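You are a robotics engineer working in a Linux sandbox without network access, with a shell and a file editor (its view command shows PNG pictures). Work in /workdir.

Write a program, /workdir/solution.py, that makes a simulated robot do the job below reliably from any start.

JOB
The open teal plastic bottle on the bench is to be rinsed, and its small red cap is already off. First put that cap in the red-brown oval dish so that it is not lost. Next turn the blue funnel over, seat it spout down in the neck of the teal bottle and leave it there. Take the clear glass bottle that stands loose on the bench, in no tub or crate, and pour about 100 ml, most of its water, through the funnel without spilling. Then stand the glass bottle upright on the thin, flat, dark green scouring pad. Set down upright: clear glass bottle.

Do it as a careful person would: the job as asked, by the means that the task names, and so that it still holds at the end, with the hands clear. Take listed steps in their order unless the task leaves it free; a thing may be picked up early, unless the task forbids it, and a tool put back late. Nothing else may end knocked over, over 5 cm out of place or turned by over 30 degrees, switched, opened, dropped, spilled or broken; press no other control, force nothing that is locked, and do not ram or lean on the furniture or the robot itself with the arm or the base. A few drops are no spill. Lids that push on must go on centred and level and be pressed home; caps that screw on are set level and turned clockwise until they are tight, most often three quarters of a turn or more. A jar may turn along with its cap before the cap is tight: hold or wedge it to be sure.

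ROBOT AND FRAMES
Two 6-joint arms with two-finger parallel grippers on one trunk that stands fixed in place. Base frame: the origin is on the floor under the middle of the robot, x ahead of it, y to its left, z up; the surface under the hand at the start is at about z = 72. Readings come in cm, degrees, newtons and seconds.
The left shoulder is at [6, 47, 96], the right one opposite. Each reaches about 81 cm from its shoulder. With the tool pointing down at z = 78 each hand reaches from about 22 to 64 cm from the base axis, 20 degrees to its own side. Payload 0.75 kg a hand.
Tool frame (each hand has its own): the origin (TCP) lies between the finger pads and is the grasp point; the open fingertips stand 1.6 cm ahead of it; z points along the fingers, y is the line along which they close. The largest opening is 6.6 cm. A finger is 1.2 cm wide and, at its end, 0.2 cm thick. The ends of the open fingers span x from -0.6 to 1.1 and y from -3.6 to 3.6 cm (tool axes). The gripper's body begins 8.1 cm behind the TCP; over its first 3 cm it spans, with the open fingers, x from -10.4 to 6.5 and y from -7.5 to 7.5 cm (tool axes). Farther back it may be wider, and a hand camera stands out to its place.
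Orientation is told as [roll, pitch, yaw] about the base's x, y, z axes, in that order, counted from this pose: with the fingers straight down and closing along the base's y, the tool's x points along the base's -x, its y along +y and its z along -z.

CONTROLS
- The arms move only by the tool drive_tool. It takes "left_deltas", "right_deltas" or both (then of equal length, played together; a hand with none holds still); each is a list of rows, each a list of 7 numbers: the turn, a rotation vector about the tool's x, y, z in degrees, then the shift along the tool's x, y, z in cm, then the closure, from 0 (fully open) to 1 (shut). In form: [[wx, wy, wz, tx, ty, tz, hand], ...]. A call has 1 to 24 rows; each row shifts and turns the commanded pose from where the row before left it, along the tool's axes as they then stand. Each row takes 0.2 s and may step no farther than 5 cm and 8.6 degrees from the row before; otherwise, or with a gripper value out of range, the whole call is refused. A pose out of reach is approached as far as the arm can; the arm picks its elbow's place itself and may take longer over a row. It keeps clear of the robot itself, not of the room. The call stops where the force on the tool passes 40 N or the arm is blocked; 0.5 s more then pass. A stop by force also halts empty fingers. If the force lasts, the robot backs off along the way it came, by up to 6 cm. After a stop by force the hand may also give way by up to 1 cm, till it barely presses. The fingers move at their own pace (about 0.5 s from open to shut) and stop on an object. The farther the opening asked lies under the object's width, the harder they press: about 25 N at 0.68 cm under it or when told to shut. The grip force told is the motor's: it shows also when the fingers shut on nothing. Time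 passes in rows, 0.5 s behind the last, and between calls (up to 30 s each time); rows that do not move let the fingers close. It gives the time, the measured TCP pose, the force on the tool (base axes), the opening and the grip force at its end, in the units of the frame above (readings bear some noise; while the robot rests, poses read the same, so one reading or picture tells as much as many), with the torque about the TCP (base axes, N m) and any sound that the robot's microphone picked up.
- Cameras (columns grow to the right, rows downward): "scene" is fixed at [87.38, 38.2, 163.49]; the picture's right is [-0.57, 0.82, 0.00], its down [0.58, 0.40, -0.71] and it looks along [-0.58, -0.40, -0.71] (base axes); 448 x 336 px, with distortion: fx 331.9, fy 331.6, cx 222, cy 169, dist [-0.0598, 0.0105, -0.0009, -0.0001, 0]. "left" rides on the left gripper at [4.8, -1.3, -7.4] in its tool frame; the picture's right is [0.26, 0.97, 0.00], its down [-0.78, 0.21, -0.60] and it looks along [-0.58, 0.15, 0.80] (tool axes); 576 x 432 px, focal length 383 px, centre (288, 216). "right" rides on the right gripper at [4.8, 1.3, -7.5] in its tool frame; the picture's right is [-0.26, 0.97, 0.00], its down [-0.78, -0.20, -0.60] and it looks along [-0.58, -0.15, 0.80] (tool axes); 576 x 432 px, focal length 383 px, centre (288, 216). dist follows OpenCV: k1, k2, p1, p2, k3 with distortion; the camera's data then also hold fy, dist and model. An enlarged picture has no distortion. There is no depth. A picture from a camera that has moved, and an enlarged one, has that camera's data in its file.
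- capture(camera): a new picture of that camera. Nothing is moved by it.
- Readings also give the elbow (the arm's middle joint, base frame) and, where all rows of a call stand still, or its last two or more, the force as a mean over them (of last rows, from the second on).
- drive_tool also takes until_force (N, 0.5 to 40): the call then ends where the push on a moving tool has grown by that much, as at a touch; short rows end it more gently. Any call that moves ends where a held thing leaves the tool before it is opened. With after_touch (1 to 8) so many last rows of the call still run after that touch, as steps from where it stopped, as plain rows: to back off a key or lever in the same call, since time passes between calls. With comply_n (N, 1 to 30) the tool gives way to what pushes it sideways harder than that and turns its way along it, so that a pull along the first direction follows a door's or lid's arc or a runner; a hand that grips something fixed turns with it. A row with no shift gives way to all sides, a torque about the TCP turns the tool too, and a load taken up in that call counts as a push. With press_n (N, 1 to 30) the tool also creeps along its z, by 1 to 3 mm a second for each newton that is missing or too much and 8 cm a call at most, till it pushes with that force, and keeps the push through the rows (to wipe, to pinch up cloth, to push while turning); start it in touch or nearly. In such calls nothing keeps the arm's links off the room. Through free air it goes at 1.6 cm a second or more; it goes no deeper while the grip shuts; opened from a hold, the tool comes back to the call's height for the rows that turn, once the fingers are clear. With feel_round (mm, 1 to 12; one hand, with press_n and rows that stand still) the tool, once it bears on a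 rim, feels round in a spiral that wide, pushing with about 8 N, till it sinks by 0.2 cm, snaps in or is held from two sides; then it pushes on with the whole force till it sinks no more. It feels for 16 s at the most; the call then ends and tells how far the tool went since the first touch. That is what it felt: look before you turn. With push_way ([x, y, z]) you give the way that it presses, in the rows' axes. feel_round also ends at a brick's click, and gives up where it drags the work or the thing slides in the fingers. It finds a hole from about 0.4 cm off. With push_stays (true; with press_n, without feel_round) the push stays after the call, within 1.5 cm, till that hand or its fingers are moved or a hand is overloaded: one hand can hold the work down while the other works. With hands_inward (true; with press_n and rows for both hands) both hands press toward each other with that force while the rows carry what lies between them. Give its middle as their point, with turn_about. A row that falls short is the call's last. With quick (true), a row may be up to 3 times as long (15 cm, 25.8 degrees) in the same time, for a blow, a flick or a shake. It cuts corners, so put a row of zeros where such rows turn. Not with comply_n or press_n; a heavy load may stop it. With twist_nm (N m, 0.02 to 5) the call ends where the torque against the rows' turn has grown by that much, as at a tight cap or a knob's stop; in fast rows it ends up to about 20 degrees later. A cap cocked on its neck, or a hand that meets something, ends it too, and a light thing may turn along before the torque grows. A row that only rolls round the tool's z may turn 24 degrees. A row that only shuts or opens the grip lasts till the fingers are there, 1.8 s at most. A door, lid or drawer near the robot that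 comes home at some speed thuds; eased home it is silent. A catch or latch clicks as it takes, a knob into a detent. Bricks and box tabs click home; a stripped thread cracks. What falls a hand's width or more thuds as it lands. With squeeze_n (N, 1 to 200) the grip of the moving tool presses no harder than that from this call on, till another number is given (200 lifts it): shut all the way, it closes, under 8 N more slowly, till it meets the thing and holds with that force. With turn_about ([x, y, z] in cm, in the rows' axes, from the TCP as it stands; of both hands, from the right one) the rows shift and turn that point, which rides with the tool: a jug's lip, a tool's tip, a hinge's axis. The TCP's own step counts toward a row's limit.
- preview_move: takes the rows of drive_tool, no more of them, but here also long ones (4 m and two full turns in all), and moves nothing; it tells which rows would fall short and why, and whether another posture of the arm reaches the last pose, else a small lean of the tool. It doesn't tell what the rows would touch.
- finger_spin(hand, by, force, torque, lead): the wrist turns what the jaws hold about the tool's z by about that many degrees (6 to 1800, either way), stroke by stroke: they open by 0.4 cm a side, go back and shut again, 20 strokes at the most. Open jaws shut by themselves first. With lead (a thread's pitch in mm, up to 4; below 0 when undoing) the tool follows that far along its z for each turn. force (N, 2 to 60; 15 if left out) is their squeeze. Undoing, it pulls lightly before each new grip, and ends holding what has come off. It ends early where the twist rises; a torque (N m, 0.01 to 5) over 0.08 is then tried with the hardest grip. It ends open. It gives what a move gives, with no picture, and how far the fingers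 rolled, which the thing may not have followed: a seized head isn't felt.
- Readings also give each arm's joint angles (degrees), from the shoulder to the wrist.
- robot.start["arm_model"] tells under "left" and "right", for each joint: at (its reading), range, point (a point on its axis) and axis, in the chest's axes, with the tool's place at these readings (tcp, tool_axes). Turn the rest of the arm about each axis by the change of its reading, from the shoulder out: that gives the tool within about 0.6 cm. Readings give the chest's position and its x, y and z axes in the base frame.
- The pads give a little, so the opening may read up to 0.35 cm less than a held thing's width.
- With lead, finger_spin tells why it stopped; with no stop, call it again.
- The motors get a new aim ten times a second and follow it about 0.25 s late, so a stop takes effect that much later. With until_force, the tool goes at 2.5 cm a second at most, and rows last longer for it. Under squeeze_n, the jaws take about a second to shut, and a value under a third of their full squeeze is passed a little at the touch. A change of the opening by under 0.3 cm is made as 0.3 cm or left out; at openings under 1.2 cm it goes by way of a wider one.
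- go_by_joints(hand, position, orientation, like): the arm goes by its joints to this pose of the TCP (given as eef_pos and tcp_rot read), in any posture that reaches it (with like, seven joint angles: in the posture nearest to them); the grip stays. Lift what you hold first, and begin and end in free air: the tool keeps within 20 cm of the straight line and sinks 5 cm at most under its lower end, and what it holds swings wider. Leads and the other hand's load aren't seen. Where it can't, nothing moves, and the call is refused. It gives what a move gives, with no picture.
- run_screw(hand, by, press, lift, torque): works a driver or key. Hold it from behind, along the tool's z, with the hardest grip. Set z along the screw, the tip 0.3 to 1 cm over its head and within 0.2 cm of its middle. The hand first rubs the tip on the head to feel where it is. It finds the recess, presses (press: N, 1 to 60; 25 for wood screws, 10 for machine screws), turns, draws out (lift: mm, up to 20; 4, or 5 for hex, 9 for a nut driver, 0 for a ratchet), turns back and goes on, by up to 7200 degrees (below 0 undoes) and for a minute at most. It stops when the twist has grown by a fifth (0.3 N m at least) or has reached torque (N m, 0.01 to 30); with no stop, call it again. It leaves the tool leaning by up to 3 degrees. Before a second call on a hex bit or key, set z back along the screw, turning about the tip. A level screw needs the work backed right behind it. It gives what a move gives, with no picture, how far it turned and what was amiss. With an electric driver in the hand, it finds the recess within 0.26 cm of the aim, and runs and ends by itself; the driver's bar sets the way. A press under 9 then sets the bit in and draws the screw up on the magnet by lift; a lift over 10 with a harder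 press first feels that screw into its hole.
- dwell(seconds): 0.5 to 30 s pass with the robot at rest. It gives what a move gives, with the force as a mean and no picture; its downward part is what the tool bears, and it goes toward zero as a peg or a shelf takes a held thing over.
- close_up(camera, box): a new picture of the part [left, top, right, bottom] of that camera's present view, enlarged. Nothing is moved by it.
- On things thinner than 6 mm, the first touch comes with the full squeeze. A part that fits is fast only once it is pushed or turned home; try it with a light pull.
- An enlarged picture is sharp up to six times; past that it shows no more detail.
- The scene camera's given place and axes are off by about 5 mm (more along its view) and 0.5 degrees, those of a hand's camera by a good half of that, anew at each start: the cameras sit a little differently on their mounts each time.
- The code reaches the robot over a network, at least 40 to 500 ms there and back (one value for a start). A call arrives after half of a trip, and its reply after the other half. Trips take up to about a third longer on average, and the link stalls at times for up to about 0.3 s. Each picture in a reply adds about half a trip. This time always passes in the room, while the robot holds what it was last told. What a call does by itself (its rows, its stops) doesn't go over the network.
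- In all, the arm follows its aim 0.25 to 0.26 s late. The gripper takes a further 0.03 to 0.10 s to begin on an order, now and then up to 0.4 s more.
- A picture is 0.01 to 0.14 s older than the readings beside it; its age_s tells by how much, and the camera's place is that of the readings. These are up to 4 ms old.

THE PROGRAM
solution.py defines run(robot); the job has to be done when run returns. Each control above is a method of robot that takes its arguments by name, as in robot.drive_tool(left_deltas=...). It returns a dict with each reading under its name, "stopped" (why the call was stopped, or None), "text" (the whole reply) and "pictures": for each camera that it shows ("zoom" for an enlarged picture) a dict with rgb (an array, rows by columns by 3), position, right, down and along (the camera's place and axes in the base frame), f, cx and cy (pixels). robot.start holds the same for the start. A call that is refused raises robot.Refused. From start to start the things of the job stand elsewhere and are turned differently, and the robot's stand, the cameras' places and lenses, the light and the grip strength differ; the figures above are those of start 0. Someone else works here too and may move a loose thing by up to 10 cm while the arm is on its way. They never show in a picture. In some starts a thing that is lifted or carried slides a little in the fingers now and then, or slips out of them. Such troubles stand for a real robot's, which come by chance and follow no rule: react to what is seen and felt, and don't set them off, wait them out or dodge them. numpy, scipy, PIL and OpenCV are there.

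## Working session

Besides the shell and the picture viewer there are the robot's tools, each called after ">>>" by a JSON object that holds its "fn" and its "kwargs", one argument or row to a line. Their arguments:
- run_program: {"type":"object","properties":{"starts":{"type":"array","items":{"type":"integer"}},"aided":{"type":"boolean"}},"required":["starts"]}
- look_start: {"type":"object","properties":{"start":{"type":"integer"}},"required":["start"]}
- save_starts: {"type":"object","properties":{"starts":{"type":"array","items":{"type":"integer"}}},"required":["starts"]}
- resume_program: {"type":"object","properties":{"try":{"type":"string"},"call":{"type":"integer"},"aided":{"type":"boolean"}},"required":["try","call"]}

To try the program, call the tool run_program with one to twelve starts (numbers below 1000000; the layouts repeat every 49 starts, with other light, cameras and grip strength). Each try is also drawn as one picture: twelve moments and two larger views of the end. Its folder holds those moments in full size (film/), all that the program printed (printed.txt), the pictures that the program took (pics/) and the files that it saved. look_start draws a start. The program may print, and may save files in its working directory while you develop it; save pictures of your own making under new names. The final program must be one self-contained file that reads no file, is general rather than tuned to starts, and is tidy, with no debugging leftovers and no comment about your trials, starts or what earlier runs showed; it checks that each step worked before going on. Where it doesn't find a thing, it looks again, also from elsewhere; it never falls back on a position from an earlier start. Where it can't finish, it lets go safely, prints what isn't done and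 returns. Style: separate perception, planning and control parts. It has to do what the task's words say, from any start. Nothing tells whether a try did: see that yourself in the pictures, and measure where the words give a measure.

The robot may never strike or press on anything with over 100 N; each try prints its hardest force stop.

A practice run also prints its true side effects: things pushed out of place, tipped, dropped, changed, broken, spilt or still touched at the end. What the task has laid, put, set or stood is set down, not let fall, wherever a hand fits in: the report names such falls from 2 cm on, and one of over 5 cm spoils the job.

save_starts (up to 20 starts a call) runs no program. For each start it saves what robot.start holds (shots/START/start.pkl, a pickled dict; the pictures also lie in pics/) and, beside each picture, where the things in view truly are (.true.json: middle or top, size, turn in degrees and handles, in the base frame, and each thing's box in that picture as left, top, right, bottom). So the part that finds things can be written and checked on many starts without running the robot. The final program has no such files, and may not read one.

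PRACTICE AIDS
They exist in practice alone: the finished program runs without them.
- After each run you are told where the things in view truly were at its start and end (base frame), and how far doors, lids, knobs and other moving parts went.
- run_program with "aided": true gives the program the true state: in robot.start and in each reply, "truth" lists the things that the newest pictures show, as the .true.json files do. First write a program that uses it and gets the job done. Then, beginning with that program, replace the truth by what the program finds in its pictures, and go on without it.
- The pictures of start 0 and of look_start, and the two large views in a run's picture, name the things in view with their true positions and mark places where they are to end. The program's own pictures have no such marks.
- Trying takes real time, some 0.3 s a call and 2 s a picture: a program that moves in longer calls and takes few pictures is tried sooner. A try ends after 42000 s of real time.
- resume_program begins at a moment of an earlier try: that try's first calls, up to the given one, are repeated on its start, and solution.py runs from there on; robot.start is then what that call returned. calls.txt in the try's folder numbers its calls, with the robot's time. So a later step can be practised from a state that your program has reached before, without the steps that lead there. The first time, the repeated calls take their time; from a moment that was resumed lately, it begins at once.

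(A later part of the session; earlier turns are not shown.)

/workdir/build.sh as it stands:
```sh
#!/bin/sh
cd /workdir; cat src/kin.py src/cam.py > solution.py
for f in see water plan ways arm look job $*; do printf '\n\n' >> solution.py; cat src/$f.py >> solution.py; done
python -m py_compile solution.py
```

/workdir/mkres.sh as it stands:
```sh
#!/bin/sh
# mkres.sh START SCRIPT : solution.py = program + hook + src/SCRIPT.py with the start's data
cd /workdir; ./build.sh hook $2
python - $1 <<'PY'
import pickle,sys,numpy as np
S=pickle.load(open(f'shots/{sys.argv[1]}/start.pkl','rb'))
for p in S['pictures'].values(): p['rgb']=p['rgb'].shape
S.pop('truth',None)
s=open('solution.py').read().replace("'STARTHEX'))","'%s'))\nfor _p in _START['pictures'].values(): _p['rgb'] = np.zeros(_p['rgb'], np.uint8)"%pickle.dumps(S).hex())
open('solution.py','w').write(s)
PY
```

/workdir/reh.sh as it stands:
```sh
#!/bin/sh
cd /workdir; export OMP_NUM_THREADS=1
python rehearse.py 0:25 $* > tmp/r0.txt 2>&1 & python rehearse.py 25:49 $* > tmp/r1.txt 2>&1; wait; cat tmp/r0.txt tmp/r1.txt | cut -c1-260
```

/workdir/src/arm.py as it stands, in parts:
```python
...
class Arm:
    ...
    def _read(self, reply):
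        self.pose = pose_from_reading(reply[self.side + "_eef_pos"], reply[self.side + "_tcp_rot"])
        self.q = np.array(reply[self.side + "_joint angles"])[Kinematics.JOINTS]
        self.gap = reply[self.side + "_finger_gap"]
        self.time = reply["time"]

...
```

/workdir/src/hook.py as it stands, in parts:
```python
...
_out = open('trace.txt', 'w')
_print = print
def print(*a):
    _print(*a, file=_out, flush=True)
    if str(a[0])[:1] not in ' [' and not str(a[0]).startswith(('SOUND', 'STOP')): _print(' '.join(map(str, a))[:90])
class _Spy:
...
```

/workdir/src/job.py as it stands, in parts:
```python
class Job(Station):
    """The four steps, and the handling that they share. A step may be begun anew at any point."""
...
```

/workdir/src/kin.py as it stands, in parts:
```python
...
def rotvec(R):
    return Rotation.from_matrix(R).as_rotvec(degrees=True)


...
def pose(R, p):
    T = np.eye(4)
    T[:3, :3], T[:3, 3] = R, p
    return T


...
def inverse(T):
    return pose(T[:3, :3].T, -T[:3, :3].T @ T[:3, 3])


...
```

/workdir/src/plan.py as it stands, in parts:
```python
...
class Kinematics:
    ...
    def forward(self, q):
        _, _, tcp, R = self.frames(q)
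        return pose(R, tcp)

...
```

```bash
cd /workdir && ./reh.sh q move seed=3
```

```text
 1 ok  389s mllr   Trying again: the dish is not where it was. ('moved', 'oval dish', 21, [6.3, 3.8]) (23)
 4 ok  415s mllr   Trying again: the dish is not where it was. ('moved', 'oval dish', 24, [3.7, 2.1]) (21)
 8 ok  488s llrml  LIFT 12.6 l:pick/glass Trying again: the glass bottle cannot be seen standing on the pad. ('moved', 'glass bottle', 203, [-5.3, 7.5]) (31)
 9 ok  411s mllr   Trying again: the dish is not where it was. ('moved', 'oval dish', 9, [2.7, 3.5]) (21)
10 ok  391s lmrr  things 0.5 r:stand_glass ('moved', 'scouring pad', 45, [-2.4, -3.8]) (20)
11 ok  357s llmr  LIFT 12.4 r:tip ('moved', 'scouring pad', 98, [-0.3, -8.5]) (17)
12 ok  485s mllrr  things 0.6 l:set_down; bench -1.0 l:set_down; LIFT 11.7 l:set_down Trying again: the way to the teal bottle is blocked. ('moved', 'teal bottle', 18, [-4.1, -7.3]) (29)
16 ok  364s lmlr  LIFT 11.3 r:tip ('moved', 'glass bottle', 43, [1.6, -4.7]) (20)
17 ok  385s mllr   Trying again: the dish is not where it was. ('moved', 'oval dish', 21, [4.8, 3.0]) (19)
bad 0
29 ok  380s mllr  things -0.4 r:stand_glass ('moved', 'funnel', 7, [-8.4, 0.3]) (18)
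33 ok  379s mllr   Trying again: the dish is not where it was. ('moved', 'oval dish', 10, [6.2, 1.2]) (18)
34 ok  368s mllr   Trying again: the dish is not where it was. ('moved', 'oval dish', 19, [4.8, 7.6]) (18)
35 ok  398s mllr   Trying again: the dish is not where it was. ('moved', 'oval dish', 13, [1.4, 4.2]) (19)
38 ok  399s mllr   Trying again: the dish is not where it was. ('moved', 'oval dish', 8, [5.9, 7.6]) (18)
40 ok  447s lmlrr  things 0.5 r:line_up/funnel ('moved', 'teal bottle', 49, [-2.9, 4.4]) (24)
42 ok  449s llrmr  things 0.8 r:pick/glass; LIFT 13.6 r:pick/glass Trying again: the glass bottle cannot be seen standing on the pad. ('moved', 'glass bottle', 191, [0.7, 8.9]) (26)
45 ok  398s lmlr  LIFT 11.6 r:tip ('moved', 'funnel', 41, [1.1, 8.6]) (23)
47 ok  388s mllr   Trying again: the dish is not where it was. ('moved', 'oval dish', 10, [-0.1, -7.5]) (20)
48 ok  407s llmr short 1 LIFT 14.2 r:recover The right arm stopped: a pose was out of reach. ('moved', 'scouring pad', 111, [0.8, 6.6]) (19)
bad 0
```

>>> {"fn": "run_program", "kwargs": {
  "starts": [421,346,347,348,349,350,351,352,354,355,356,357]
}}

```text
start 421: the program ran to its end; ended at 460 s after 280 calls; force stops 0; side effects: none; picture: runs/054_start421/film.png
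truly, at the start (base frame, cm): lid middle [32.0, 15.0, 73.4], turned -90.0 degrees; soap dish middle [24.3, 38.8, 73.5], turned -81.0 degrees; funnel middle [57.6, 22.7, 78.2], turned 26.0 degrees; thick bleach bottle middle [50.0, -5.8, 85.1], turned -113.0 degrees; dirty bottle middle [44.2, -26.5, 83.4], turned 173.0 degrees; scouring pad middle [61.1, -3.6, 72.3], its own corners [[57.5, 3.5, 72.3], [55.7, -8.8, 72.3], [64.4, -10.7, 72.5], [66.1, 1.7, 72.3]], 100% lying open; clean bottle middle [57.5, -51.6, 84.2], turned 9.0 degrees; clean bottle middle [59.6, -44.7, 84.2], turned 128.0 degrees
truly, at the end (base frame, cm): 
About 102 ml are poured.
The job is done.

start 346: the program ran to its end; ended at 460 s after 265 calls; force stops 0; side effects: none; picture: runs/054_start346/film.png
truly, at the start (base frame, cm): 
truly, at the end (base frame, cm): 
About 110 ml are poured.
The job is done.

start 347: the program ran to its end; ended at 315 s after 217 calls; force stops 0; side effects: none; picture: runs/054_start347/film.png
truly, at the start (base frame, cm): 
truly, at the end (base frame, cm): 
Trying again: the glass bottle has slid in the fingers.
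The right arm stopped: the planned posture was not reached.
The right arm stopped: the planned posture was not reached.
The right arm stopped: the planned posture was not reached.
The right arm stopped: the planned posture was not reached.
The right arm stopped: the planned posture was not reached.
The right arm stopped: the planned posture was not reached.
Not done: pour 100 ml through the funnel; stand the glass bottle on the pad.

start 348: the program ran to its end; ended at 421 s after 241 calls; force stops 0; side effects: none; picture: runs/054_start348/film.png
truly, at the start (base frame, cm): lid middle [32.0, 15.0, 73.4], turned -90.0 degrees; soap dish middle [25.5, 30.5, 73.5], turned -39.0 degrees; funnel middle [45.6, 34.9, 78.2], turned -116.0 degrees; thick bleach bottle middle [39.1, -2.0, 85.1], turned 14.0 degrees; dirty bottle middle [42.4, -21.3, 83.4], turned 22.0 degrees; scouring pad middle [61.1, -3.6, 72.3], its own corners [[57.5, 3.5, 72.3], [55.7, -8.8, 72.3], [64.4, -10.7, 72.5], [66.1, 1.7, 72.3]], 100% lying open; clean bottle middle [57.5, -51.6, 84.2], turned 9.0 degrees; clean bottle middle [59.6, -44.7, 84.2], turned 128.0 degrees
truly, at the end (base frame, cm): 
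About 98 ml are poured.
The job is done.

start 349: the program ran to its end; ended at 403 s after 253 calls; force stops 0; side effects: none; picture: runs/054_start349/film.png
truly, at the start (base frame, cm): 
truly, at the end (base frame, cm): 
Trying again: the dish is not where it was.
About 96 ml are poured.
The job is done.

start 350: the program ran to its end; ended at 409 s after 239 calls; force stops 0; side effects: none; picture: runs/054_start350/film.png
truly, at the start (base frame, cm): 
truly, at the end (base frame, cm): 
About 97 ml are poured.
The job is done.

start 351: the program ran to its end; ended at 629 s after 327 calls; force stops 0; side effects: none; picture: runs/054_start351/film.png
truly, at the start (base frame, cm): 
truly, at the end (base frame, cm): 
The right arm stopped: a pose was out of reach.
About 97 ml are poured.
The job is done.

start 352: the program ran to its end; ended at 455 s after 237 calls; force stops 0; side effects: none; picture: runs/054_start352/film.png
truly, at the start (base frame, cm): 
truly, at the end (base frame, cm): 
About 100 ml are poured.
The job is done.

start 354: the program ran to its end; ended at 415 s after 252 calls; force stops 0; side effects: none; picture: runs/054_start354/film.png
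truly, at the start (base frame, cm): lid middle [32.0, 10.0, 73.4], turned -90.0 degrees; soap dish middle [26.9, 29.8, 73.5], turned -94.0 degrees; funnel middle [46.2, 25.9, 78.2], turned -81.0 degrees; thick bleach bottle middle [53.0, 6.0, 85.1], turned 5.0 degrees; dirty bottle middle [30.6, -30.1, 83.4], turned 93.0 degrees; scouring pad middle [61.1, -8.6, 72.3], its own corners [[57.5, -1.5, 72.3], [55.7, -13.8, 72.3], [64.4, -15.7, 72.5], [66.1, -3.3, 72.3]], 100% lying open; clean bottle middle [57.5, -56.6, 84.2], turned 9.0 degrees; clean bottle middle [59.6, -49.7, 84.2], turned 128.0 degrees
truly, at the end (base frame, cm): 
About 98 ml are poured.
The job is done.

start 355: the program ran to its end; ended at 498 s after 284 calls; force stops 0; side effects: none; picture: runs/054_start355/film.png
truly, at the start (base frame, cm): 
truly, at the end (base frame, cm): 
Trying again: the funnel's spout has not gone into the neck.
About 98 ml are poured.
The job is done.

start 356: the program ran to its end; ended at 522 s after 319 calls; force stops 0; side effects: none; picture: runs/054_start356/film.png
truly, at the start (base frame, cm): 
truly, at the end (base frame, cm): 
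Trying again: the funnel has slid in the fingers.
About 109 ml are poured.
The job is done.

start 357: the program ran to its end; ended at 449 s after 263 calls; force stops 0; side effects: none; picture: runs/054_start357/film.png
truly, at the start (base frame, cm): 
truly, at the end (base frame, cm): 
About 110 ml are poured.
The job is done.
```

```bash
cd /workdir; grep -v spot runs/054_start347/trace.txt | cut -c1-520 | sed -n '/\] pour/,$p' | head -75
```

```text
[196s c122] pour
[196s c122] find_anew teal bottle
  plan right 0.6 [  0. -11.  78.   0. 112.   0.] [21.4 46.  44.5 37.3 22.2] 0.0s
  plan right 8.1 [ -47.   44.  109.   40.   90. -162.] [39.8 46.   4.4  8.   6.4] 2.0s
[201s c124] pick right glass bottle
[201s c124] inspect right glass bottle
  plan right 1.0 [ -3. -56. 151.   9.  72. -35.] [11.9 46.  22.2 11.2 29.3] 0.3s
  plan right 6.7 [ -54.   42.  114. -137.  -87.   17.] [42.1 46.   4.4  4.7  9.4] 1.5s
[219s c128] close_in right glass bottle   
  v39 c130 right track glass bottle: [ 28.56 -38.58  74.6 ] ax [ 0.05 -0.04  1.  ] sup 0.96 vis 0.68 
[221s c131] find_anew glass bottle
[221s c132] inspect right glass bottle
  plan right 1.5 [ -29.  -24.  135. -165.  -73.   71.] [11.3 46.  22.2 12.5 17.2] 0.4s
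  plan right 4.6 [ -52.   41.  119. -145.  -86.   12.] [39.5 46.   4.4  2.8 11.9] 3.4s
[233s c135] close_in right glass bottle   
  v42 c137 right track glass bottle: [ 28.64 -38.53  74.27] ax [ 0.06 -0.05  1.  ] sup 0.96 vis 1.00 
  v43 c140 right track glass bottle: [ 28.56 -38.43  74.14] ax [ 0.06 -0.05  1.  ] sup 0.97 vis 1.00 
  v44 c143 right track glass bottle: [ 28.79 -38.4   73.89] ax [ 0.05 -0.04  1.  ] sup 0.97 vis 0.99 
  v45 c146 right track glass bottle: [ 28.99 -38.28  73.7 ] ax [ 0.05 -0.05  1.  ] sup 0.97 vis 0.77 
  v46 c156 in hand glass bottle: height 7.85 slide None gap 5.31
[255s c156] set_down right 
  v47 c157 in hand glass bottle: height 11.00 slide None gap 5.31
  SINK left 0.03 foot z 68.0 z/Fz 87.6/-16 86.8/4 86.0/3 85.2/4 84.4/3 84.0/15 83.9/30 83.6/37 82.5/32 81.8/31 81.0/36 80.1/31 79.4/31 79.0/30
[271s c171] let_go right    
Trying again: the glass bottle has slid in the fingers.
[278s c175] pour
[278s c175] find_anew teal bottle
  plan right 4.9 [  0. -11.  78.   0. 112.   0.] [21.4 46.  44.5 37.3 22.2] 0.1s
  OFFPATH right [ -38.   34.  132. -132.  -78.   12.] -> [[-55.0, 16.0, 148.0, -148.0, -82.0, 10.0], [-38.0, -11.0, 78.0, 0.0, 112.0, 0.0], [0.0, -11.0, 78.0, 0.0, 112.0, 0.0]] got [ -47.   24.  141. -141.  -80.   11.] off [0.4 1.4] time: 279.8 | left_eef_pos: [34.1, 47.16, 117.84] | left_tcp_rot: [0.0, 0.1, 0.1] | left_ft_force: [0.9, -0.1, 0.9] | left_ft_torque: [0.01, -0.02, 0.02] | left_finger_gap: 6.59 | left_gripper_force: 0.1 | left_joint angles: [-0.3, -10.6, 0.0, 78.6, 0.0, 112.1, -0.3] | left_elbow: [6.3,
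  plan right 3.0 [  0. -11.  78.   0. 112.   0.] [21.4 46.  44.5 37.3 22.2] 0.1s
  OFFPATH right [ -47.   24.  141. -141.  -80.   11.] -> [[-69.0, 4.0, 153.0, -161.0, -91.0, 9.0], [-47.0, -11.0, 78.0, 0.0, 112.0, 0.0], [0.0, -11.0, 78.0, 0.0, 112.0, 0.0]] got [ -47.   24.  142. -141.  -80.   11.] off [0.4 1.5] time: 280.7 | left_eef_pos: [34.1, 47.17, 117.85] | left_tcp_rot: [0.0, 0.1, 0.1] | left_ft_force: [2.2, 0.5, 0.4] | left_ft_torque: [0.01, -0.02, 0.03] | left_finger_gap: 6.59 | left_gripper_force: 0.1 | left_joint angles: [-0.3, -10.6, 0.0, 78.6, 0.0, 112.1, -0.3] | left_elbow: [6.3, 46
  plan right 3.0 [  0. -11.  78.   0. 112.   0.] [21.4 46.  44.5 37.3 22.2] 0.1s
  OFFPATH right [ -47.   24.  142. -141.  -80.   11.] -> [[-69.0, 4.0, 153.0, -162.0, -91.0, 9.0], [-47.0, -11.0, 78.0, 0.0, 112.0, 0.0], [0.0, -11.0, 78.0, 0.0, 112.0, 0.0]] got [ -47.   24.  142. -141.  -81.   11.] off [0.4 1.4] time: 281.6 | left_eef_pos: [34.1, 47.17, 117.85] | left_tcp_rot: [0.0, 0.1, 0.1] | left_ft_force: [1.6, -0.3, 0.1] | left_ft_torque: [-0.01, -0.02, 0.03] | left_finger_gap: 6.59 | left_gripper_force: 0.1 | left_joint angles: [-0.3, -10.6, 0.0, 78.6, 0.0, 112.1, -0.3] | left_elbow: [6.3, 
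  plan right 3.0 [  0. -11.  78.   0. 112.   0.] [21.4 46.  44.5 37.3 22.2] 0.1s
  OFFPATH right [ -47.   24.  142. -141.  -81.   11.] -> [[-69.0, 4.0, 153.0, -162.0, -92.0, 9.0], [-47.0, -11.0, 78.0, 0.0, 112.0, 0.0], [0.0, -11.0, 78.0, 0.0, 112.0, 0.0]] got [ -47.   24.  142. -141.  -81.   11.] off [0.5 1.4] time: 282.5 | left_eef_pos: [34.1, 47.17, 117.85] | left_tcp_rot: [0.0, 0.1, 0.1] | left_ft_force: [1.3, -0.6, 0.6] | left_ft_torque: [-0.03, 0.02, -0.01] | left_finger_gap: 6.59 | left_gripper_force: 0.0 | left_joint angles: [-0.3, -10.6, 0.0, 78.6, 0.0, 112.1, -0.3] | left_elbow: [6.3, 
The right arm stopped: the planned posture was not reached.
[282s c180] recover 
[284s c182] pour
[284s c182] find_anew teal bottle
  plan right 3.0 [  0. -11.  78.   0. 112.   0.] [21.4 46.  44.5 37.3 22.2] 0.0s
  OFFPATH right [ -47.   24.  142. -141.  -81.   11.] -> [[-69.0, 4.0, 153.0, -162.0, -92.0, 9.0], [-47.0, -11.0, 78.0, 0.0, 112.0, 0.0], [0.0, -11.0, 78.0, 0.0, 112.0, 0.0]] got [ -47.   24.  142. -141.  -81.   11.] off [0.4 1.4] time: 285.9 | left_eef_pos: [34.09, 47.16, 117.85] | left_tcp_rot: [0.0, 0.1, 0.1] | left_ft_force: [0.2, 0.1, 1.4] | left_ft_torque: [0.03, 0.0, 0.04] | left_finger_gap: 6.59 | left_gripper_force: 0.1 | left_joint angles: [-0.3, -10.7, 0.0, 78.6, 0.0, 112.1, -0.3] | left_elbow: [6.3, 46.
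  plan right 3.0 [  0. -11.  78.   0. 112.   0.] [21.4 46.  44.5 37.3 22.2] 0.1s
  OFFPATH right [ -47.   24.  142. -141.  -81.   11.] -> [[-69.0, 4.0, 153.0, -162.0, -92.0, 9.0], [-47.0, -11.0, 78.0, 0.0, 112.0, 0.0], [0.0, -11.0, 78.0, 0.0, 112.0, 0.0]] got [ -47.   24.  142. -141.  -81.   11.] off [0.4 1.4] time: 286.8 | left_eef_pos: [34.09, 47.16, 117.86] | left_tcp_rot: [0.0, 0.0, 0.1] | left_ft_force: [1.7, 0.1, 0.5] | left_ft_torque: [0.01, -0.01, -0.03] | left_finger_gap: 6.59 | left_gripper_force: 0.1 | left_joint angles: [-0.3, -10.7, 0.0, 78.6, 0.0, 112.1, -0.3] | left_elbow: [6.3, 
  plan right 3.0 [  0. -11.  78.   0. 112.   0.] [21.4 46.  44.5 37.3 22.2] 0.1s
  OFFPATH right [ -47.   24.  142. -141.  -81.   11.] -> [[-69.0, 4.0, 153.0, -162.0, -92.0, 9.0], [-47.0, -11.0, 78.0, 0.0, 112.0, 0.0], [0.0, -11.0, 78.0, 0.0, 112.0, 0.0]] got [ -47.   24.  142. -141.  -81.   11.] off [0.4 1.4] time: 287.7 | left_eef_pos: [34.09, 47.16, 117.86] | left_tcp_rot: [0.0, 0.0, 0.1] | left_ft_force: [1.3, 0.2, 0.1] | left_ft_torque: [0.0, 0.0, 0.0] | left_finger_gap: 6.59 | left_gripper_force: 0.1 | left_joint angles: [-0.3, -10.7, 0.0, 78.6, 0.0, 112.1, -0.3] | left_elbow: [6.3, 46.99
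  plan right 3.0 [  0. -11.  78.   0. 112.   0.] [21.4 46.  44.5 37.3 22.2] 0.1s
  OFFPATH right [ -47.   24.  142. -141.  -81.   11.] -> [[-69.0, 4.0, 153.0, -162.0, -92.0, 9.0], [-47.0, -11.0, 78.0, 0.0, 112.0, 0.0], [0.0, -11.0, 78.0, 0.0, 112.0, 0.0]] got [ -47.   24.  142. -141.  -81.   11.] off [0.4 1.5] time: 288.6 | left_eef_pos: [34.09, 47.16, 117.86] | left_tcp_rot: [0.0, 0.0, 0.1] | left_ft_force: [1.7, 0.2, 1.1] | left_ft_torque: [0.0, 0.0, 0.04] | left_finger_gap: 6.59 | left_gripper_force: 0.0 | left_joint angles: [-0.3, -10.7, 0.0, 78.6, 0.0, 112.1, -0.3] | left_elbow: [6.3, 46.9
The right arm stopped: the planned posture was not reached.
[289s c187] recover 
[290s c189] pour
[290s c189] find_anew teal bottle
  plan right 3.0 [  0. -11.  78.   0. 112.   0.] [21.4 46.  44.5 37.3 22.2] 0.1s
  OFFPATH right [ -47.   24.  142. -141.  -81.   11.] -> [[-70.0, 4.0, 153.0, -162.0, -92.0, 9.0], [-47.0, -11.0, 78.0, 0.0, 112.0, 0.0], [0.0, -11.0, 78.0, 0.0, 112.0, 0.0]] got [ -47.   24.  142. -141.  -81.   11.] off [0.4 1.4] time: 292.0 | left_eef_pos: [34.09, 47.16, 117.86] | left_tcp_rot: [0.0, 0.0, 0.0] | left_ft_force: [1.4, 0.2, 0.1] | left_ft_torque: [-0.01, 0.03, 0.0] | left_finger_gap: 6.59 | left_gripper_force: 0.1 | left_joint angles: [-0.3, -10.7, 0.0, 78.6, 0.0, 112.1, -0.3] | left_elbow: [6.3, 46
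  plan right 3.0 [  0. -11.  78.   0. 112.   0.] [21.4 46.  44.5 37.3 22.2] 0.1s
  OFFPATH right [ -47.   24.  142. -141.  -81.   11.] -> [[-70.0, 4.0, 153.0, -162.0, -92.0, 9.0], [-47.0, -11.0, 78.0, 0.0, 112.0, 0.0], [0.0, -11.0, 78.0, 0.0, 112.0, 0.0]] got [ -47.   24.  142. -141.  -81.   11.] off [0.4 1.4] time: 292.9 | left_eef_pos: [34.09, 47.16, 117.86] | left_tcp_rot: [0.0, 0.0, 0.0] | left_ft_force: [0.9, 0.5, 0.8] | left_ft_torque: [0.01, 0.0, 0.01] | left_finger_gap: 6.59 | left_gripper_force: 0.0 | left_joint angles: [-0.3, -10.7, 0.0, 78.6, 0.0, 112.1, -0.3] | left_elbow: [6.3, 46.
  plan right 3.0 [  0. -11.  78.   0. 112.   0.] [21.4 46.  44.5 37.3 22.2] 0.0s
  OFFPATH right [ -47.   24.  142. -141.  -81.   11.] -> [[-70.0, 4.0, 153.0, -162.0, -92.0, 9.0], [-47.0, -11.0, 78.0, 0.0, 112.0, 0.0], [0.0, -11.0, 78.0, 0.0, 112.0, 0.0]] got [ -47.   24.  142. -141.  -81.   11.] off [0.4 1.4] time: 293.8 | left_eef_pos: [34.08, 47.16, 117.86] | left_tcp_rot: [0.0, 0.0, 0.0] | left_ft_force: [-0.1, 0.5, -1.2] | left_ft_torque: [0.0, -0.01, -0.02] | left_finger_gap: 6.59 | left_gripper_force: 0.0 | left_joint angles: [-0.3, -10.7, 0.0, 78.6, 0.0, 112.1, -0.3] | left_elbow: [6.3,
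  plan right 3.0 [  0. -11.  78.   0. 112.   0.] [21.4 46.  44.5 37.3 22.2] 0.0s
  OFFPATH right [ -47.   24.  142. -141.  -81.   11.] -> [[-70.0, 4.0, 153.0, -162.0, -92.0, 9.0], [-47.0, -11.0, 78.0, 0.0, 112.0, 0.0], [0.0, -11.0, 78.0, 0.0, 112.0, 0.0]] got [ -47.   24.  142. -141.  -81.   11.] off [0.4 1.4] time: 294.6 | left_eef_pos: [34.08, 47.16, 117.87] | left_tcp_rot: [0.0, 0.0, 0.0] | left_ft_force: [0.4, 0.0, -0.1] | left_ft_torque: [0.01, 0.06, -0.02] | left_finger_gap: 6.59 | left_gripper_force: 0.1 | left_joint angles: [-0.3, -10.7, 0.0, 78.6, 0.0, 112.1, -0.3] | left_elbow: [6.3, 
The right arm stopped: the planned posture was not reached.
[295s c194] recover 
[296s c196] pour
[296s c196] find_anew teal bottle
  plan right 3.0 [  0. -11.  78.   0. 112.   0.] [21.4 46.  44.5 37.3 22.2] 0.1s
  OFFPATH right [ -48.   24.  142. -141.  -81.   11.] -> [[-70.0, 4.0, 153.0, -162.0, -92.0, 9.0], [-48.0, -11.0, 78.0, 0.0, 112.0, 0.0], [0.0, -11.0, 78.0, 0.0, 112.0, 0.0]] got [ -48.   24.  142. -141.  -81.   11.] off [0.5 1.5] time: 298.2 | left_eef_pos: [34.08, 47.16, 117.87] | left_tcp_rot: [0.0, 0.0, 0.0] | left_ft_force: [1.1, 0.1, 1.1] | left_ft_torque: [0.0, 0.0, 0.05] | left_finger_gap: 6.59 | left_gripper_force: 0.0 | left_joint angles: [-0.3, -10.7, 0.0, 78.6, 0.0, 112.1, -0.3] | left_elbow: [6.3, 46.9
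  plan right 3.0 [  0. -11.  78.   0. 112.   0.] [21.4 46.  44.5 37.3 22.2] 0.0s
  OFFPATH right [ -48.   24.  142. -141.  -81.   11.] -> [[-70.0, 4.0, 153.0, -162.0, -92.0, 9.0], [-48.0, -11.0, 78.0, 0.0, 112.0, 0.0], [0.0, -11.0, 78.0, 0.0, 112.0, 0.0]] got [ -48.   24.  142. -141.  -81.   11.] off [0.5 1.5] time: 299.1 | left_eef_pos: [34.08, 47.16, 117.87] | left_tcp_rot: [0.0, 0.0, 0.0] | left_ft_force: [1.1, 0.5, 0.3] | left_ft_torque: [0.0, 0.0, 0.03] | left_finger_gap: 6.59 | left_gripper_force: 0.1 | left_joint angles: [-0.3, -10.7, 0.0, 78.6, 0.0, 112.1, -0.3] | left_elbow: [6.3, 46.9
  plan right 3.0 [  0. -11.  78.   0. 112.   0.] [21.4 46.  44.5 37.3 22.2] 0.1s
  OFFPATH right [ -48.   24.  142. -141.  -81.   11.] -> [[-70.0, 4.0, 153.0, -162.0, -92.0, 9.0], [-48.0, -11.0, 78.0, 0.0, 112.0, 0.0], [0.0, -11.0, 78.0, 0.0, 112.0, 0.0]] got [ -48.   24.  142. -141.  -81.   11.] off [0.5 1.5] time: 300.0 | left_eef_pos: [34.08, 47.16, 117.87] | left_tcp_rot: [0.0, 0.0, 0.0] | left_ft_force: [-0.3, -0.2, 0.1] | left_ft_torque: [0.02, -0.01, -0.01] | left_finger_gap: 6.59 | left_gripper_force: 0.0 | left_joint angles: [-0.3, -10.7, 0.0, 78.6, 0.0, 112.1, -0.3] | left_elbow: [6.3
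  plan right 3.0 [  0. -11.  78.   0. 112.   0.] [21.4 46.  44.5 37.3 22.2] 0.1s
  OFFPATH right [ -48.   24.  142. -141.  -81.   11.] -> [[-70.0, 4.0, 153.0, -162.0, -92.0, 9.0], [-48.0, -11.0, 78.0, 0.0, 112.0, 0.0], [0.0, -11.0, 78.0, 0.0, 112.0, 0.0]] got [ -48.   24.  142. -141.  -81.   11.] off [0.4 1.4] time: 300.9 | left_eef_pos: [34.08, 47.16, 117.87] | left_tcp_rot: [0.0, 0.0, 0.0] | left_ft_force: [1.6, -0.2, 0.6] | left_ft_torque: [-0.05, 0.0, 0.0] | left_finger_gap: 6.59 | left_gripper_force: 0.1 | left_joint angles: [-0.3, -10.7, 0.0, 78.6, 0.0, 112.1, -0.3] | left_elbow: [6.3, 46
The right arm stopped: the planned posture was not reached.
[301s c201] recover 
[303s c203] pour
[303s c203] find_anew teal bottle
```

View /workdir/runs/054_start347/film.png

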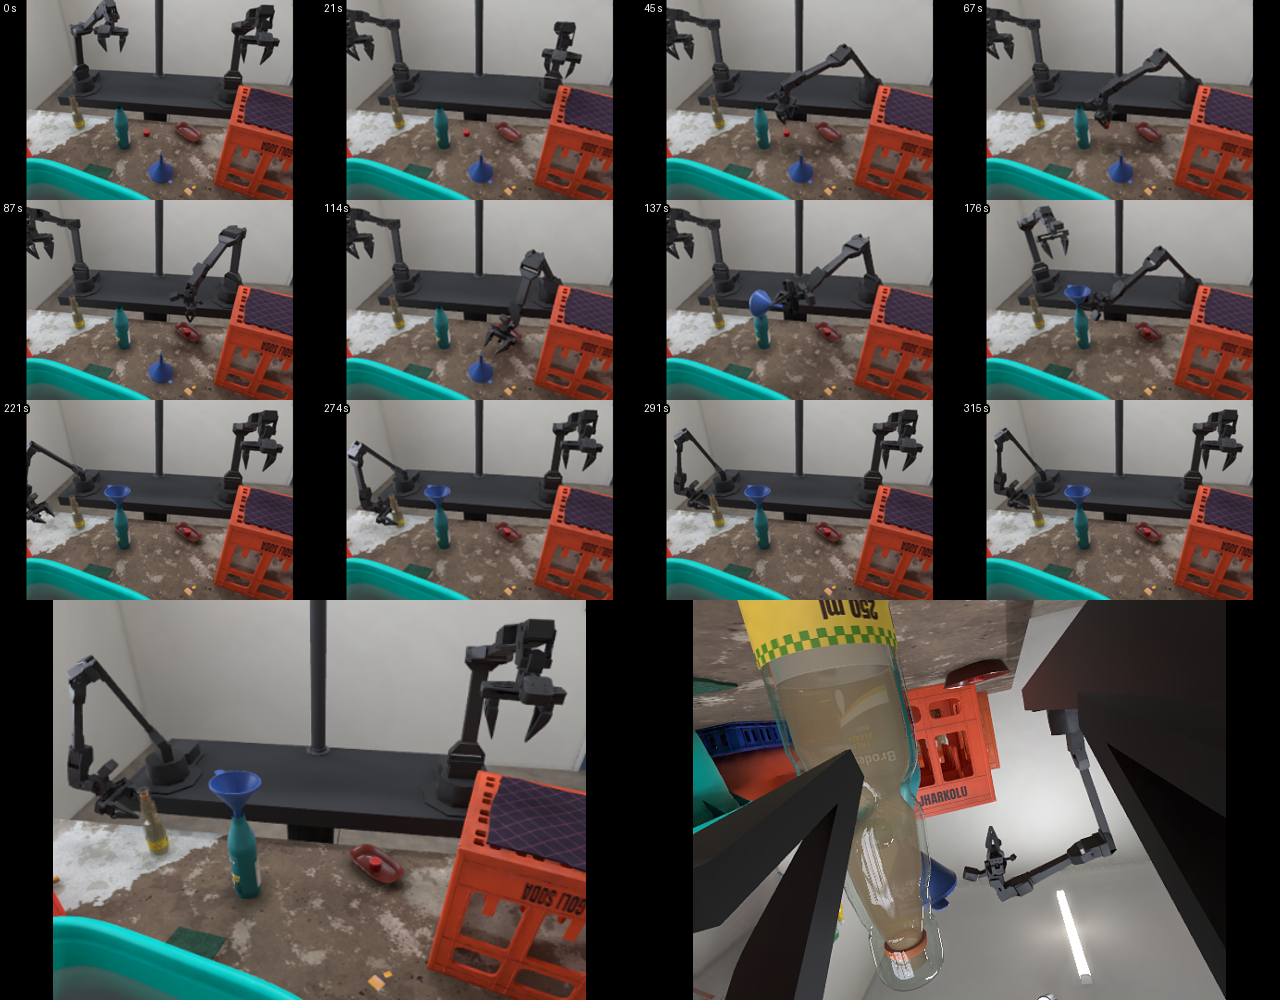

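```bash
cd /workdir && grep -h OFFPATH runs/04[2-9]_*/trace.txt runs/05*/trace.txt | sed 's/ time:.*//' | cut -c1-250 | awk '!s[substr($0,1,40)]++' | head -40; grep -l OFFPATH runs/04[2-9]_*/trace.txt runs/05*/trace.txt | tr '\n' ' '; grep -v spot runs/054_start351/trace.txt | grep -B8 -A6 "arm stopped" | cut -c1-170
```

```text
  OFFPATH right [ 12. -63. 152.   9.  79. -33.] -> [[12.0, -63.0, 152.0, 9.0, 79.0, -33.0], [-47.0, 7.0, 145.0, -150.0, -94.0, 15.0], [-32.0, 39.0, 127.0, -135.0, -80.0, 10.0]] got [ -46.    5.  146. -142.  -89.   11.] off [0.2 1. ]
  OFFPATH right [ 11.  46.  98. -65. -50.  34.] -> [[7.0, -1.0, 110.0, -99.0, -49.0, 80.0], [0.0, -11.0, 78.0, 0.0, 112.0, 0.0], [0.0, -11.0, 78.0, 0.0, 112.0, 0.0]] got [  3.  -4. 103. -46.  -1.  34.] off [1.4 1.6]
  OFFPATH left [ 65.  53.  66. -70.  30.  88.] -> [[69.0, 33.0, 82.0, -64.0, 36.0, 84.0], [65.0, -11.0, 78.0, 0.0, 112.0, 0.0], [0.0, -11.0, 78.0, 0.0, 112.0, 0.0]] got [ 65.  54.  66. -70.  30.  88.] off [0.7 0.7]
  OFFPATH left [ 65.  54.  66. -70.  30.  88.] -> [[69.0, 33.0, 82.0, -64.0, 35.0, 84.0], [65.0, -11.0, 78.0, 0.0, 112.0, 0.0], [0.0, -11.0, 78.0, 0.0, 112.0, 0.0]] got [ 65.  54.  66. -70.  30.  88.] off [0.6 0.6]
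  OFFPATH left [  49.   38.   79. -158.   36.  -19.] -> [[49.0, 38.0, 79.0, -158.0, 36.0, -19.0], [45.0, 37.0, 107.0, -104.0, 74.0, 146.0], [45.0, 37.0, 107.0, -104.0, 74.0, 146.0]] got [  47.   39.   95. -126.   57.   76.] off [0.  0.2]
  OFFPATH left [  9.  43. 130. -42. -79.   5.] -> [[9.0, 30.0, 134.0, -44.0, -72.0, 11.0], [35.0, 6.0, 104.0, -2.0, 55.0, 6.0], [35.0, 6.0, 104.0, -2.0, 55.0, 6.0]] got [ 24.  18. 118. -25.  -1.  14.] off [0.6 1. ]
  OFFPATH left [  46.   32.  107.  -40.  -69. -160.] -> [[38.0, 10.0, 118.0, -51.0, -66.0, -147.0], [46.0, -11.0, 78.0, 0.0, 112.0, 0.0], [0.0, -11.0, 78.0, 0.0, 112.0, 0.0]] got [  41.    3.  103.  -26.   -0. -100.] off [1.  0.8]
  OFFPATH right [ 58. -30. 124. -66.  49.  78.] -> [[58.0, -30.0, 124.0, -66.0, 49.0, 78.0], [14.0, 16.0, 116.0, -65.0, -37.0, 45.0], [14.0, 25.0, 118.0, -54.0, -42.0, 32.0]] got [ 34.  -4. 121. -80.   1.  74.] off [1.5 1.7]
  OFFPATH right [ 17. -31. 140.   5.  57. -15.] -> [[-131.0, -70.0, 142.0, 5.0, 122.0, -158.0], [-57.0, -1.0, 157.0, -122.0, -82.0, 21.0], [-35.0, 36.0, 141.0, -96.0, -70.0, 3.0]] got [ -94.  -59.  142.    5.  105. -122.] off [0.3 1.4]
  OFFPATH right [ -6.  11. 138. -80. -61.  32.] -> [[-7.0, 13.0, 139.0, -79.0, -62.0, 30.0], [-7.0, 14.0, 139.0, -78.0, -62.0, 28.0], [-7.0, 16.0, 139.0, -77.0, -62.0, 26.0], [-7.0, 18.0, 139.0, -76.0, -63.0, 23.0], [-7.0, 20.0, 139.0, -75.0, -63.0, 
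  OFFPATH right [ -6.  22. 138. -75. -63.  21.] -> [[-6.0, 24.0, 138.0, -74.0, -64.0, 19.0], [-6.0, 26.0, 138.0, -73.0, -64.0, 17.0], [-6.0, 28.0, 138.0, -72.0, -65.0, 15.0], [-6.0, 30.0, 137.0, -71.0, -66.0, 13.0], [-6.0, 32.0, 137.0, -70.0, -66.0, 
  OFFPATH right [ -6.  23. 138. -75. -63.  20.] -> [[-6.0, 25.0, 138.0, -73.0, -64.0, 18.0], [-6.0, 27.0, 138.0, -72.0, -65.0, 16.0], [-6.0, 29.0, 138.0, -72.0, -65.0, 14.0], [-6.0, 31.0, 137.0, -71.0, -66.0, 13.0], [-6.0, 33.0, 137.0, -70.0, -66.0, 
  OFFPATH right [ 55.  14. 127. -81.  64. 137.] -> [[55.0, 16.0, 127.0, -82.0, 63.0, 139.0], [55.0, 17.0, 128.0, -83.0, 63.0, 141.0], [55.0, 19.0, 128.0, -84.0, 63.0, 143.0], [55.0, 21.0, 128.0, -85.0, 63.0, 145.0], [55.0, 22.0, 128.0, -86.0, 62.0, 1
  OFFPATH right [ 55.  18. 127. -84.  63. 142.] -> [[55.0, 20.0, 128.0, -86.0, 63.0, 144.0], [55.0, 22.0, 128.0, -86.0, 63.0, 146.0], [55.0, 24.0, 128.0, -87.0, 63.0, 148.0], [55.0, 25.0, 128.0, -88.0, 63.0, 150.0], [55.0, 27.0, 127.0, -89.0, 63.0, 1
  OFFPATH right [ 33. -26. 136.  -0.  56.   3.] -> [[33.0, -26.0, 136.0, -0.0, 56.0, 3.0], [-24.0, 36.0, 145.0, -83.0, -70.0, -2.0], [-24.0, 36.0, 145.0, -83.0, -70.0, -2.0]] got [  9.   0. 140. -12.   2. -23.] off [1.  1.6]
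  OFFPATH right [  9.   0. 140. -12.   2. -23.] -> [[9.0, 0.0, 140.0, -12.0, 2.0, -23.0], [-24.0, 36.0, 145.0, -83.0, -70.0, -2.0], [-24.0, 36.0, 145.0, -83.0, -70.0, -2.0]] got [  7.   2. 140.  -7.   1. -30.] off [1.  1.6]
  OFFPATH right [  4.  20. 140. -64. -61.  19.] -> [[4.0, 20.0, 140.0, -64.0, -61.0, 19.0], [34.0, -16.0, 100.0, -42.0, 35.0, 45.0], [34.0, -16.0, 100.0, -42.0, 35.0, 45.0]] got [ 22.   1. 116. -56.  -0.  41.] off [2.8 3.5]
  OFFPATH right [ 14.  45. 100. -62. -50.  32.] -> [[14.0, 29.0, 101.0, -75.0, -44.0, 52.0], [14.0, -11.0, 78.0, 0.0, 112.0, 0.0], [0.0, -11.0, 78.0, 0.0, 112.0, 0.0]] got [ 13.  19.  95. -64.  -1.  46.] off [2.  2.4]
  OFFPATH left [ 47.  40. 105. -17. -47.  10.] -> [[47.0, 40.0, 105.0, -17.0, -50.0, 10.0], [47.0, 42.0, 104.0, -17.0, -51.0, 10.0], [47.0, 43.0, 104.0, -17.0, -53.0, 9.0], [47.0, 45.0, 103.0, -16.0, -54.0, 9.0], [47.0, 47.0, 102.0, -16.0, -55.0, 8.0
  OFFPATH right [ 18.  47.  99. -68. -52.  34.] -> [[18.0, 47.0, 99.0, -68.0, -52.0, 34.0], [18.0, -11.0, 78.0, 0.0, 112.0, 0.0], [0.0, -11.0, 78.0, 0.0, 112.0, 0.0]] got [ 18.  29.  94. -37.  -1.  13.] off [0.9 0.9]
  OFFPATH right [  6.  19. 141. -61. -60.  19.] -> [[6.0, 21.0, 140.0, -61.0, -60.0, 17.0], [7.0, 23.0, 140.0, -59.0, -61.0, 15.0], [7.0, 25.0, 140.0, -58.0, -62.0, 13.0], [7.0, 27.0, 140.0, -58.0, -63.0, 11.0], [7.0, 29.0, 139.0, -57.0, -64.0, 10.0]
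  OFFPATH right [  6.  19. 142. -61. -60.  18.] -> [[7.0, 21.0, 140.0, -60.0, -61.0, 16.0], [7.0, 23.0, 140.0, -59.0, -62.0, 14.0], [7.0, 26.0, 140.0, -58.0, -62.0, 12.0], [7.0, 28.0, 140.0, -57.0, -63.0, 11.0], [7.0, 30.0, 139.0, -57.0, -64.0, 9.0],
  OFFPATH left [ 24.  26. 122. -15. -49.   8.] -> [[25.0, 28.0, 122.0, -14.0, -51.0, 7.0], [25.0, 30.0, 122.0, -14.0, -53.0, 7.0], [25.0, 31.0, 121.0, -14.0, -54.0, 6.0], [25.0, 33.0, 121.0, -14.0, -56.0, 6.0], [25.0, 35.0, 121.0, -13.0, -57.0, 6.0],
  OFFPATH left [ 24.  29. 122. -15. -51.   7.] -> [[24.0, 31.0, 122.0, -14.0, -53.0, 7.0], [24.0, 33.0, 121.0, -14.0, -55.0, 6.0], [24.0, 35.0, 121.0, -14.0, -57.0, 6.0], [24.0, 37.0, 120.0, -13.0, -58.0, 5.0], [24.0, 39.0, 120.0, -13.0, -59.0, 5.0],
  OFFPATH left [ 20.  18. 141. -18. -60.   6.] -> [[20.0, -19.0, 116.0, -101.0, -16.0, 99.0], [20.0, -11.0, 78.0, 0.0, 112.0, 0.0], [0.0, -11.0, 78.0, 0.0, 112.0, 0.0]] got [ 20. -18. 112. -85.  -0.  83.] off [0.8 0.8]
  OFFPATH right [   0.   26.  126.   63.   81. -154.] -> [[0.0, 28.0, 125.0, 64.0, 80.0, -155.0], [0.0, 29.0, 125.0, 64.0, 80.0, -156.0], [0.0, 31.0, 125.0, 64.0, 79.0, -158.0], [0.0, 33.0, 124.0, 65.0, 79.0, -159.0], [0.0, 35.0, 124.0, 65.0, 78.0, -
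  OFFPATH right [ 30. -48. 148.   8.  67. -32.] -> [[30.0, -48.0, 148.0, 8.0, 67.0, -32.0], [-21.0, 37.0, 133.0, -124.0, -75.0, 8.0], [-21.0, 37.0, 133.0, -124.0, -75.0, 8.0]] got [  7. -10. 142. -39.   2. -26.] off [0.4 0.9]
  OFFPATH right [ 27. -56. 151.   5.  70. -18.] -> [[27.0, -56.0, 151.0, 5.0, 70.0, -18.0], [-32.0, 37.0, 134.0, -124.0, -75.0, 8.0], [-32.0, 37.0, 134.0, -124.0, -75.0, 8.0]] got [ -1. -12. 143. -44.   2. -18.] off [0.6 0.8]
  OFFPATH right [ 18. -22. 133.   5.  55. -14.] -> [[18.0, -22.0, 133.0, 5.0, 55.0, -14.0], [-24.0, 36.0, 145.0, -73.0, -70.0, -2.0], [-24.0, 36.0, 145.0, -73.0, -70.0, -2.0]] got [  1.   2. 138. -12.   2. -25.] off [0.5 0.9]
  OFFPATH right [ 18. -22. 133.   4.  54. -14.] -> [[18.0, -22.0, 133.0, 4.0, 54.0, -14.0], [-24.0, 36.0, 145.0, -73.0, -70.0, -2.0], [-24.0, 36.0, 145.0, -73.0, -70.0, -2.0]] got [  1.   2. 138. -17.   1. -19.] off [0.5 1. ]
  OFFPATH left [ 40.  48.  89. -31. -42.  21.] -> [[40.0, 49.0, 88.0, -30.0, -44.0, 20.0], [40.0, 50.0, 87.0, -29.0, -45.0, 20.0], [40.0, 52.0, 87.0, -29.0, -46.0, 19.0], [40.0, 53.0, 86.0, -28.0, -47.0, 18.0], [40.0, 55.0, 85.0, -28.0, -48.0, 18.0],
  OFFPATH left [ 40.  48.  89. -30. -43.  20.] -> [[40.0, 49.0, 88.0, -29.0, -45.0, 20.0], [40.0, 50.0, 88.0, -29.0, -46.0, 19.0], [40.0, 52.0, 87.0, -28.0, -47.0, 19.0], [40.0, 53.0, 86.0, -28.0, -48.0, 18.0], [40.0, 55.0, 85.0, -27.0, -48.0, 17.0],
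  OFFPATH right [  57.   40.   93. -117.   51.  139.] -> [[57.0, 42.0, 93.0, -118.0, 52.0, 141.0], [57.0, 43.0, 93.0, -119.0, 52.0, 142.0], [57.0, 45.0, 92.0, -120.0, 53.0, 143.0], [57.0, 46.0, 92.0, -120.0, 53.0, 144.0], [57.0, 47.0, 92.0, -121.0, 5
  OFFPATH right [  56.   43.   93. -119.   52.  141.] -> [[56.0, 45.0, 92.0, -120.0, 53.0, 143.0], [56.0, 46.0, 92.0, -120.0, 53.0, 144.0], [57.0, 48.0, 92.0, -121.0, 54.0, 145.0], [57.0, 49.0, 91.0, -122.0, 54.0, 146.0], [57.0, 51.0, 91.0, -122.0, 5
  OFFPATH left [ 13.  35. 110. -55. -62.  28.] -> [[13.0, 36.0, 111.0, -55.0, -63.0, 26.0], [13.0, 38.0, 110.0, -54.0, -64.0, 25.0], [13.0, 40.0, 110.0, -54.0, -65.0, 24.0], [13.0, 41.0, 109.0, -54.0, -65.0, 23.0], [13.0, 43.0, 109.0, -53.0, -66.0, 2
  OFFPATH left [ 13.  38. 110. -54. -64.  27.] -> [[13.0, 39.0, 110.0, -54.0, -65.0, 25.0], [13.0, 41.0, 110.0, -53.0, -65.0, 24.0], [13.0, 42.0, 109.0, -53.0, -66.0, 23.0], [13.0, 44.0, 109.0, -53.0, -66.0, 22.0], [13.0, 46.0, 108.0, -53.0, -67.0, 2
  OFFPATH right [  1.  52.  86. -95. -69.  44.] -> [[1.0, 44.0, 88.0, -97.0, -69.0, 51.0], [0.0, -11.0, 78.0, 0.0, 112.0, 0.0], [0.0, -11.0, 78.0, 0.0, 112.0, 0.0]] got [  1.  39.  88. -88. -50.  44.] off [0.  0.1]
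  OFFPATH right [ -0. -10.  79.   1. 112.   1.] -> [[-0.0, -10.0, 79.0, 1.0, 112.0, 1.0], [30.0, -7.0, 154.0, 2.0, -12.0, -1.0], [30.0, -7.0, 154.0, 2.0, -12.0, -1.0]] got [ 28.  -8. 145. -13.   2.  15.] off [0.5 2.6]
  OFFPATH right [ 16.  50.  90. -85. -58.  44.] -> [[16.0, 27.0, 89.0, -101.0, -59.0, 74.0], [16.0, -11.0, 78.0, 0.0, 112.0, 0.0], [0.0, -11.0, 78.0, 0.0, 112.0, 0.0]] got [ 15.  14.  88. -44.  -1.  28.] off [1.2 0.9]
  OFFPATH right [ 15.  14.  88. -44.  -1.  28.] -> [[15.0, -2.0, 82.0, 3.0, 20.0, -19.0], [0.0, -11.0, 78.0, 0.0, 112.0, 0.0], [0.0, -11.0, 78.0, 0.0, 112.0, 0.0]] got [ 15.  14.  87. -40.  -0.  24.] off [1.2 0.8]
runs/042_start223/trace.txt runs/042_start224/trace.txt runs/043_start276/trace.txt runs/043_start278/trace.txt runs/043_start284/trace.txt runs/043_start286/trace.txt runs/043_start288/trace.txt runs/044_start285/trace.txt runs/044_start286/trace.txt runs/044_start288/trace.txt runs/045_start294/trace.txt runs/045_start296/trace.txt runs/045_start300/trace.txt runs/045_start301/trace.txt runs/046_start301/trace.txt runs/046_start306/trace.txt runs/046_start310/trace.txt runs/046_start311/trace.txt runs/046_start312/trace.txt runs/046_start313/trace.txt runs/047_start311/trace.txt runs/047_start316/trace.txt runs/047_start318/trace.txt runs/048_start323/trace.txt runs/048_start325/trace.txt runs/048_start332/trace.txt runs/049_start323/trace.txt runs/049_start402/trace.txt runs/050_start341/trace.txt runs/050_start372/trace.txt runs/054_start347/trace.txt   still there True (1.6,)
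  PROBE peak true tilt 95.0 left 36.2 wanted 23.6 misread 4.5 bias -0.00
  v81 c256 in hand glass bottle: height 7.70 slide 0.02 gap 5.29
  WATER v81 tilt 74.2 V 26.1 misread 3.0
  v82 c259 in hand glass bottle: height 7.73 slide -0.0 gap 5.29
  WATER v82 tilt 77.3 V 44.5 misread 6.5
  v83 c262 in hand glass bottle: height 7.73 slide -0.0 gap 5.29
  WATER v83 tilt 76.9 V 19.0 misread 6.5
The right arm stopped: a pose was out of reach.
[498s c266] recover 
[506s c271] pour
[506s c271] find_anew teal bottle
  plan left 0.7 [  0. -11.  78.   0. 112.   0.] [42.2 46.  44.5 37.3  8.6] 0.0s
  v86 c274 in hand glass bottle: height 7.73 slide -0.05 gap 5.29
  plan right 3.5 [ 42. -18. 114. -62.  34.  70.] [ 9.  46.  36.1 34.7 19. ] 0.1s
```

```bash
cd /workdir && cat > src/r3.py <<'EOF'

_START = _pk.loads(bytes.fromhex('STARTHEX'))
def run(robot):
    spy = _ROBOT[0] = _Spy(robot); now = robot.start; spy.start = _START
    try:
        _print(now['text'][-420:])
        job = Job(spy); arm = job.right
        for a in job.other: a._read(now); a.command = a.pose.copy()
        _print(arm.kin.limits)
    finally:
        _out.close()
EOF
sed -n 174,180p runs/054_start347/calls.txt; sed -i 's/shots\/{sys.argv\[1\]}/shots\/{sys.argv[1]}/' mkres.sh; ./mkres.sh 4 r3
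```

```text
174 275.7 s drive_tool
175 277.5 s drive_tool
176 277.7 s capture
177 279.8 s drive_tool
178 280.7 s drive_tool
179 281.6 s drive_tool
180 282.5 s drive_tool
```

>>> {"fn": "save_starts", "kwargs": {
  "starts": [347]
}}

```text
shots/347: start.pkl, 
```

```bash
cd /workdir && cat > src/r3.py <<'EOF'

_START = _pk.loads(bytes.fromhex('STARTHEX'))
def run(robot):
    spy = _ROBOT[0] = _Spy(robot); now = robot.start; spy.start = _START
    try:
        print(' ', now['text'])
        job = Job(spy); arm = job.right
        for a in job.other: a._read(now); a.command = a.pose.copy()
        print(' ', arm.kin.limits, arm.kin.shoulder, arm.pose)
        for q in ([-69, 4, 153, -161, -91, 9], [-47, 0, 142, -141, -81, 11], [-47, 10, 125, -141, -81, 11], [-47, -11, 78, 0, 112, 0]):
            Ts = [arm.kin.forward(a) for a in np.linspace(arm.q, q, 21)]
            rows = [[float(x) for x in (*rotvec((inverse(a) @ b)[:3, :3]), *(inverse(a) @ b)[:3, 3], 0)] for a, b in zip(Ts, Ts[1:])]
            print(' ', q, spy.preview_move(right_deltas=rows)['text'])
    finally:
        _out.close()
EOF
sleep 5; ./mkres.sh 347 r3
```

```text
(no output)
```

>>> {"fn": "resume_program", "kwargs": {
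  "try": "054_start347",
  "call": 178
}}

```text
start 347: the program ran to its end; ended at 281 s after 4 calls; force stops 0; side effects: none; picture: runs/056_start347/film.png
truly, at the start (base frame, cm): 
truly, at the end (base frame, cm):
```

```bash
cd /workdir && cut -c1-1500 runs/056_start347/trace.txt | grep -v "^left_"
```

```text
  time: 280.7
right_eef_pos: [22.73, -46.81, 84.94]
right_tcp_rot: [2.5, -69.5, 88.4]
right_ft_force: [7.5, -6.2, -12.4]
right_ft_torque: [-0.44, -0.05, -0.17]
right_finger_gap: 6.59
right_gripper_force: 0.1
right_joint angles: [-47.3, 24.0, 0.0, 141.5, -140.9, -80.5, 10.6]
right_elbow: [17.99, -60.01, 121.01]
right hand out of reach, approached as far as the arm can: row 1 (row 1: the arm would meet the robot's body; short by 0.8 cm and 0.0 degrees)
right joints allow a turn about the tool's z of: [0.0, 0.0]
chest position: [-0.0, 0.0, 95.99]
chest axes: [[1.0, 0.0, 0.0], [0.0, 1.0, 0.0], [0.0, 0.0, 1.0]]
  [[-175.  175.]
 [-104.   70.]
 [   2.  178.]
 [-175.  175.]
 [-105.  126.]
 [-175.  175.]] [  6.   -47.    95.99] [[ -0.01  -1.    -0.02  22.73]
 [ -0.35  -0.01   0.94 -46.81]
 [ -0.94   0.02  -0.35  84.94]
 [  0.     0.     0.     1.  ]]
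  [-69, 4, 153, -161, -91, 9] right hand would fall short: row 1, 2, 3, 4, 5, 6, 7, 8, 9, 10, 11, 12, 13, 14, 15, 16, 17, 18, 19, 20 (row 1: the arm would meet the robot's body; short by 0.6 cm and 0.0 degrees; no clear posture reaches the last pose from here)
  [-47, 0, 142, -141, -81, 11] every row is in reach
  [-47, 10, 125, -141, -81, 11] every row is in reach
  [-47, -11, 78, 0, 112, 0] right hand would fall short: row 9, 10 (row 9: the arm can't take that pose from this posture; short by 3.4 cm and 8.0 degrees; another posture of the arm reaches the last pose)
```

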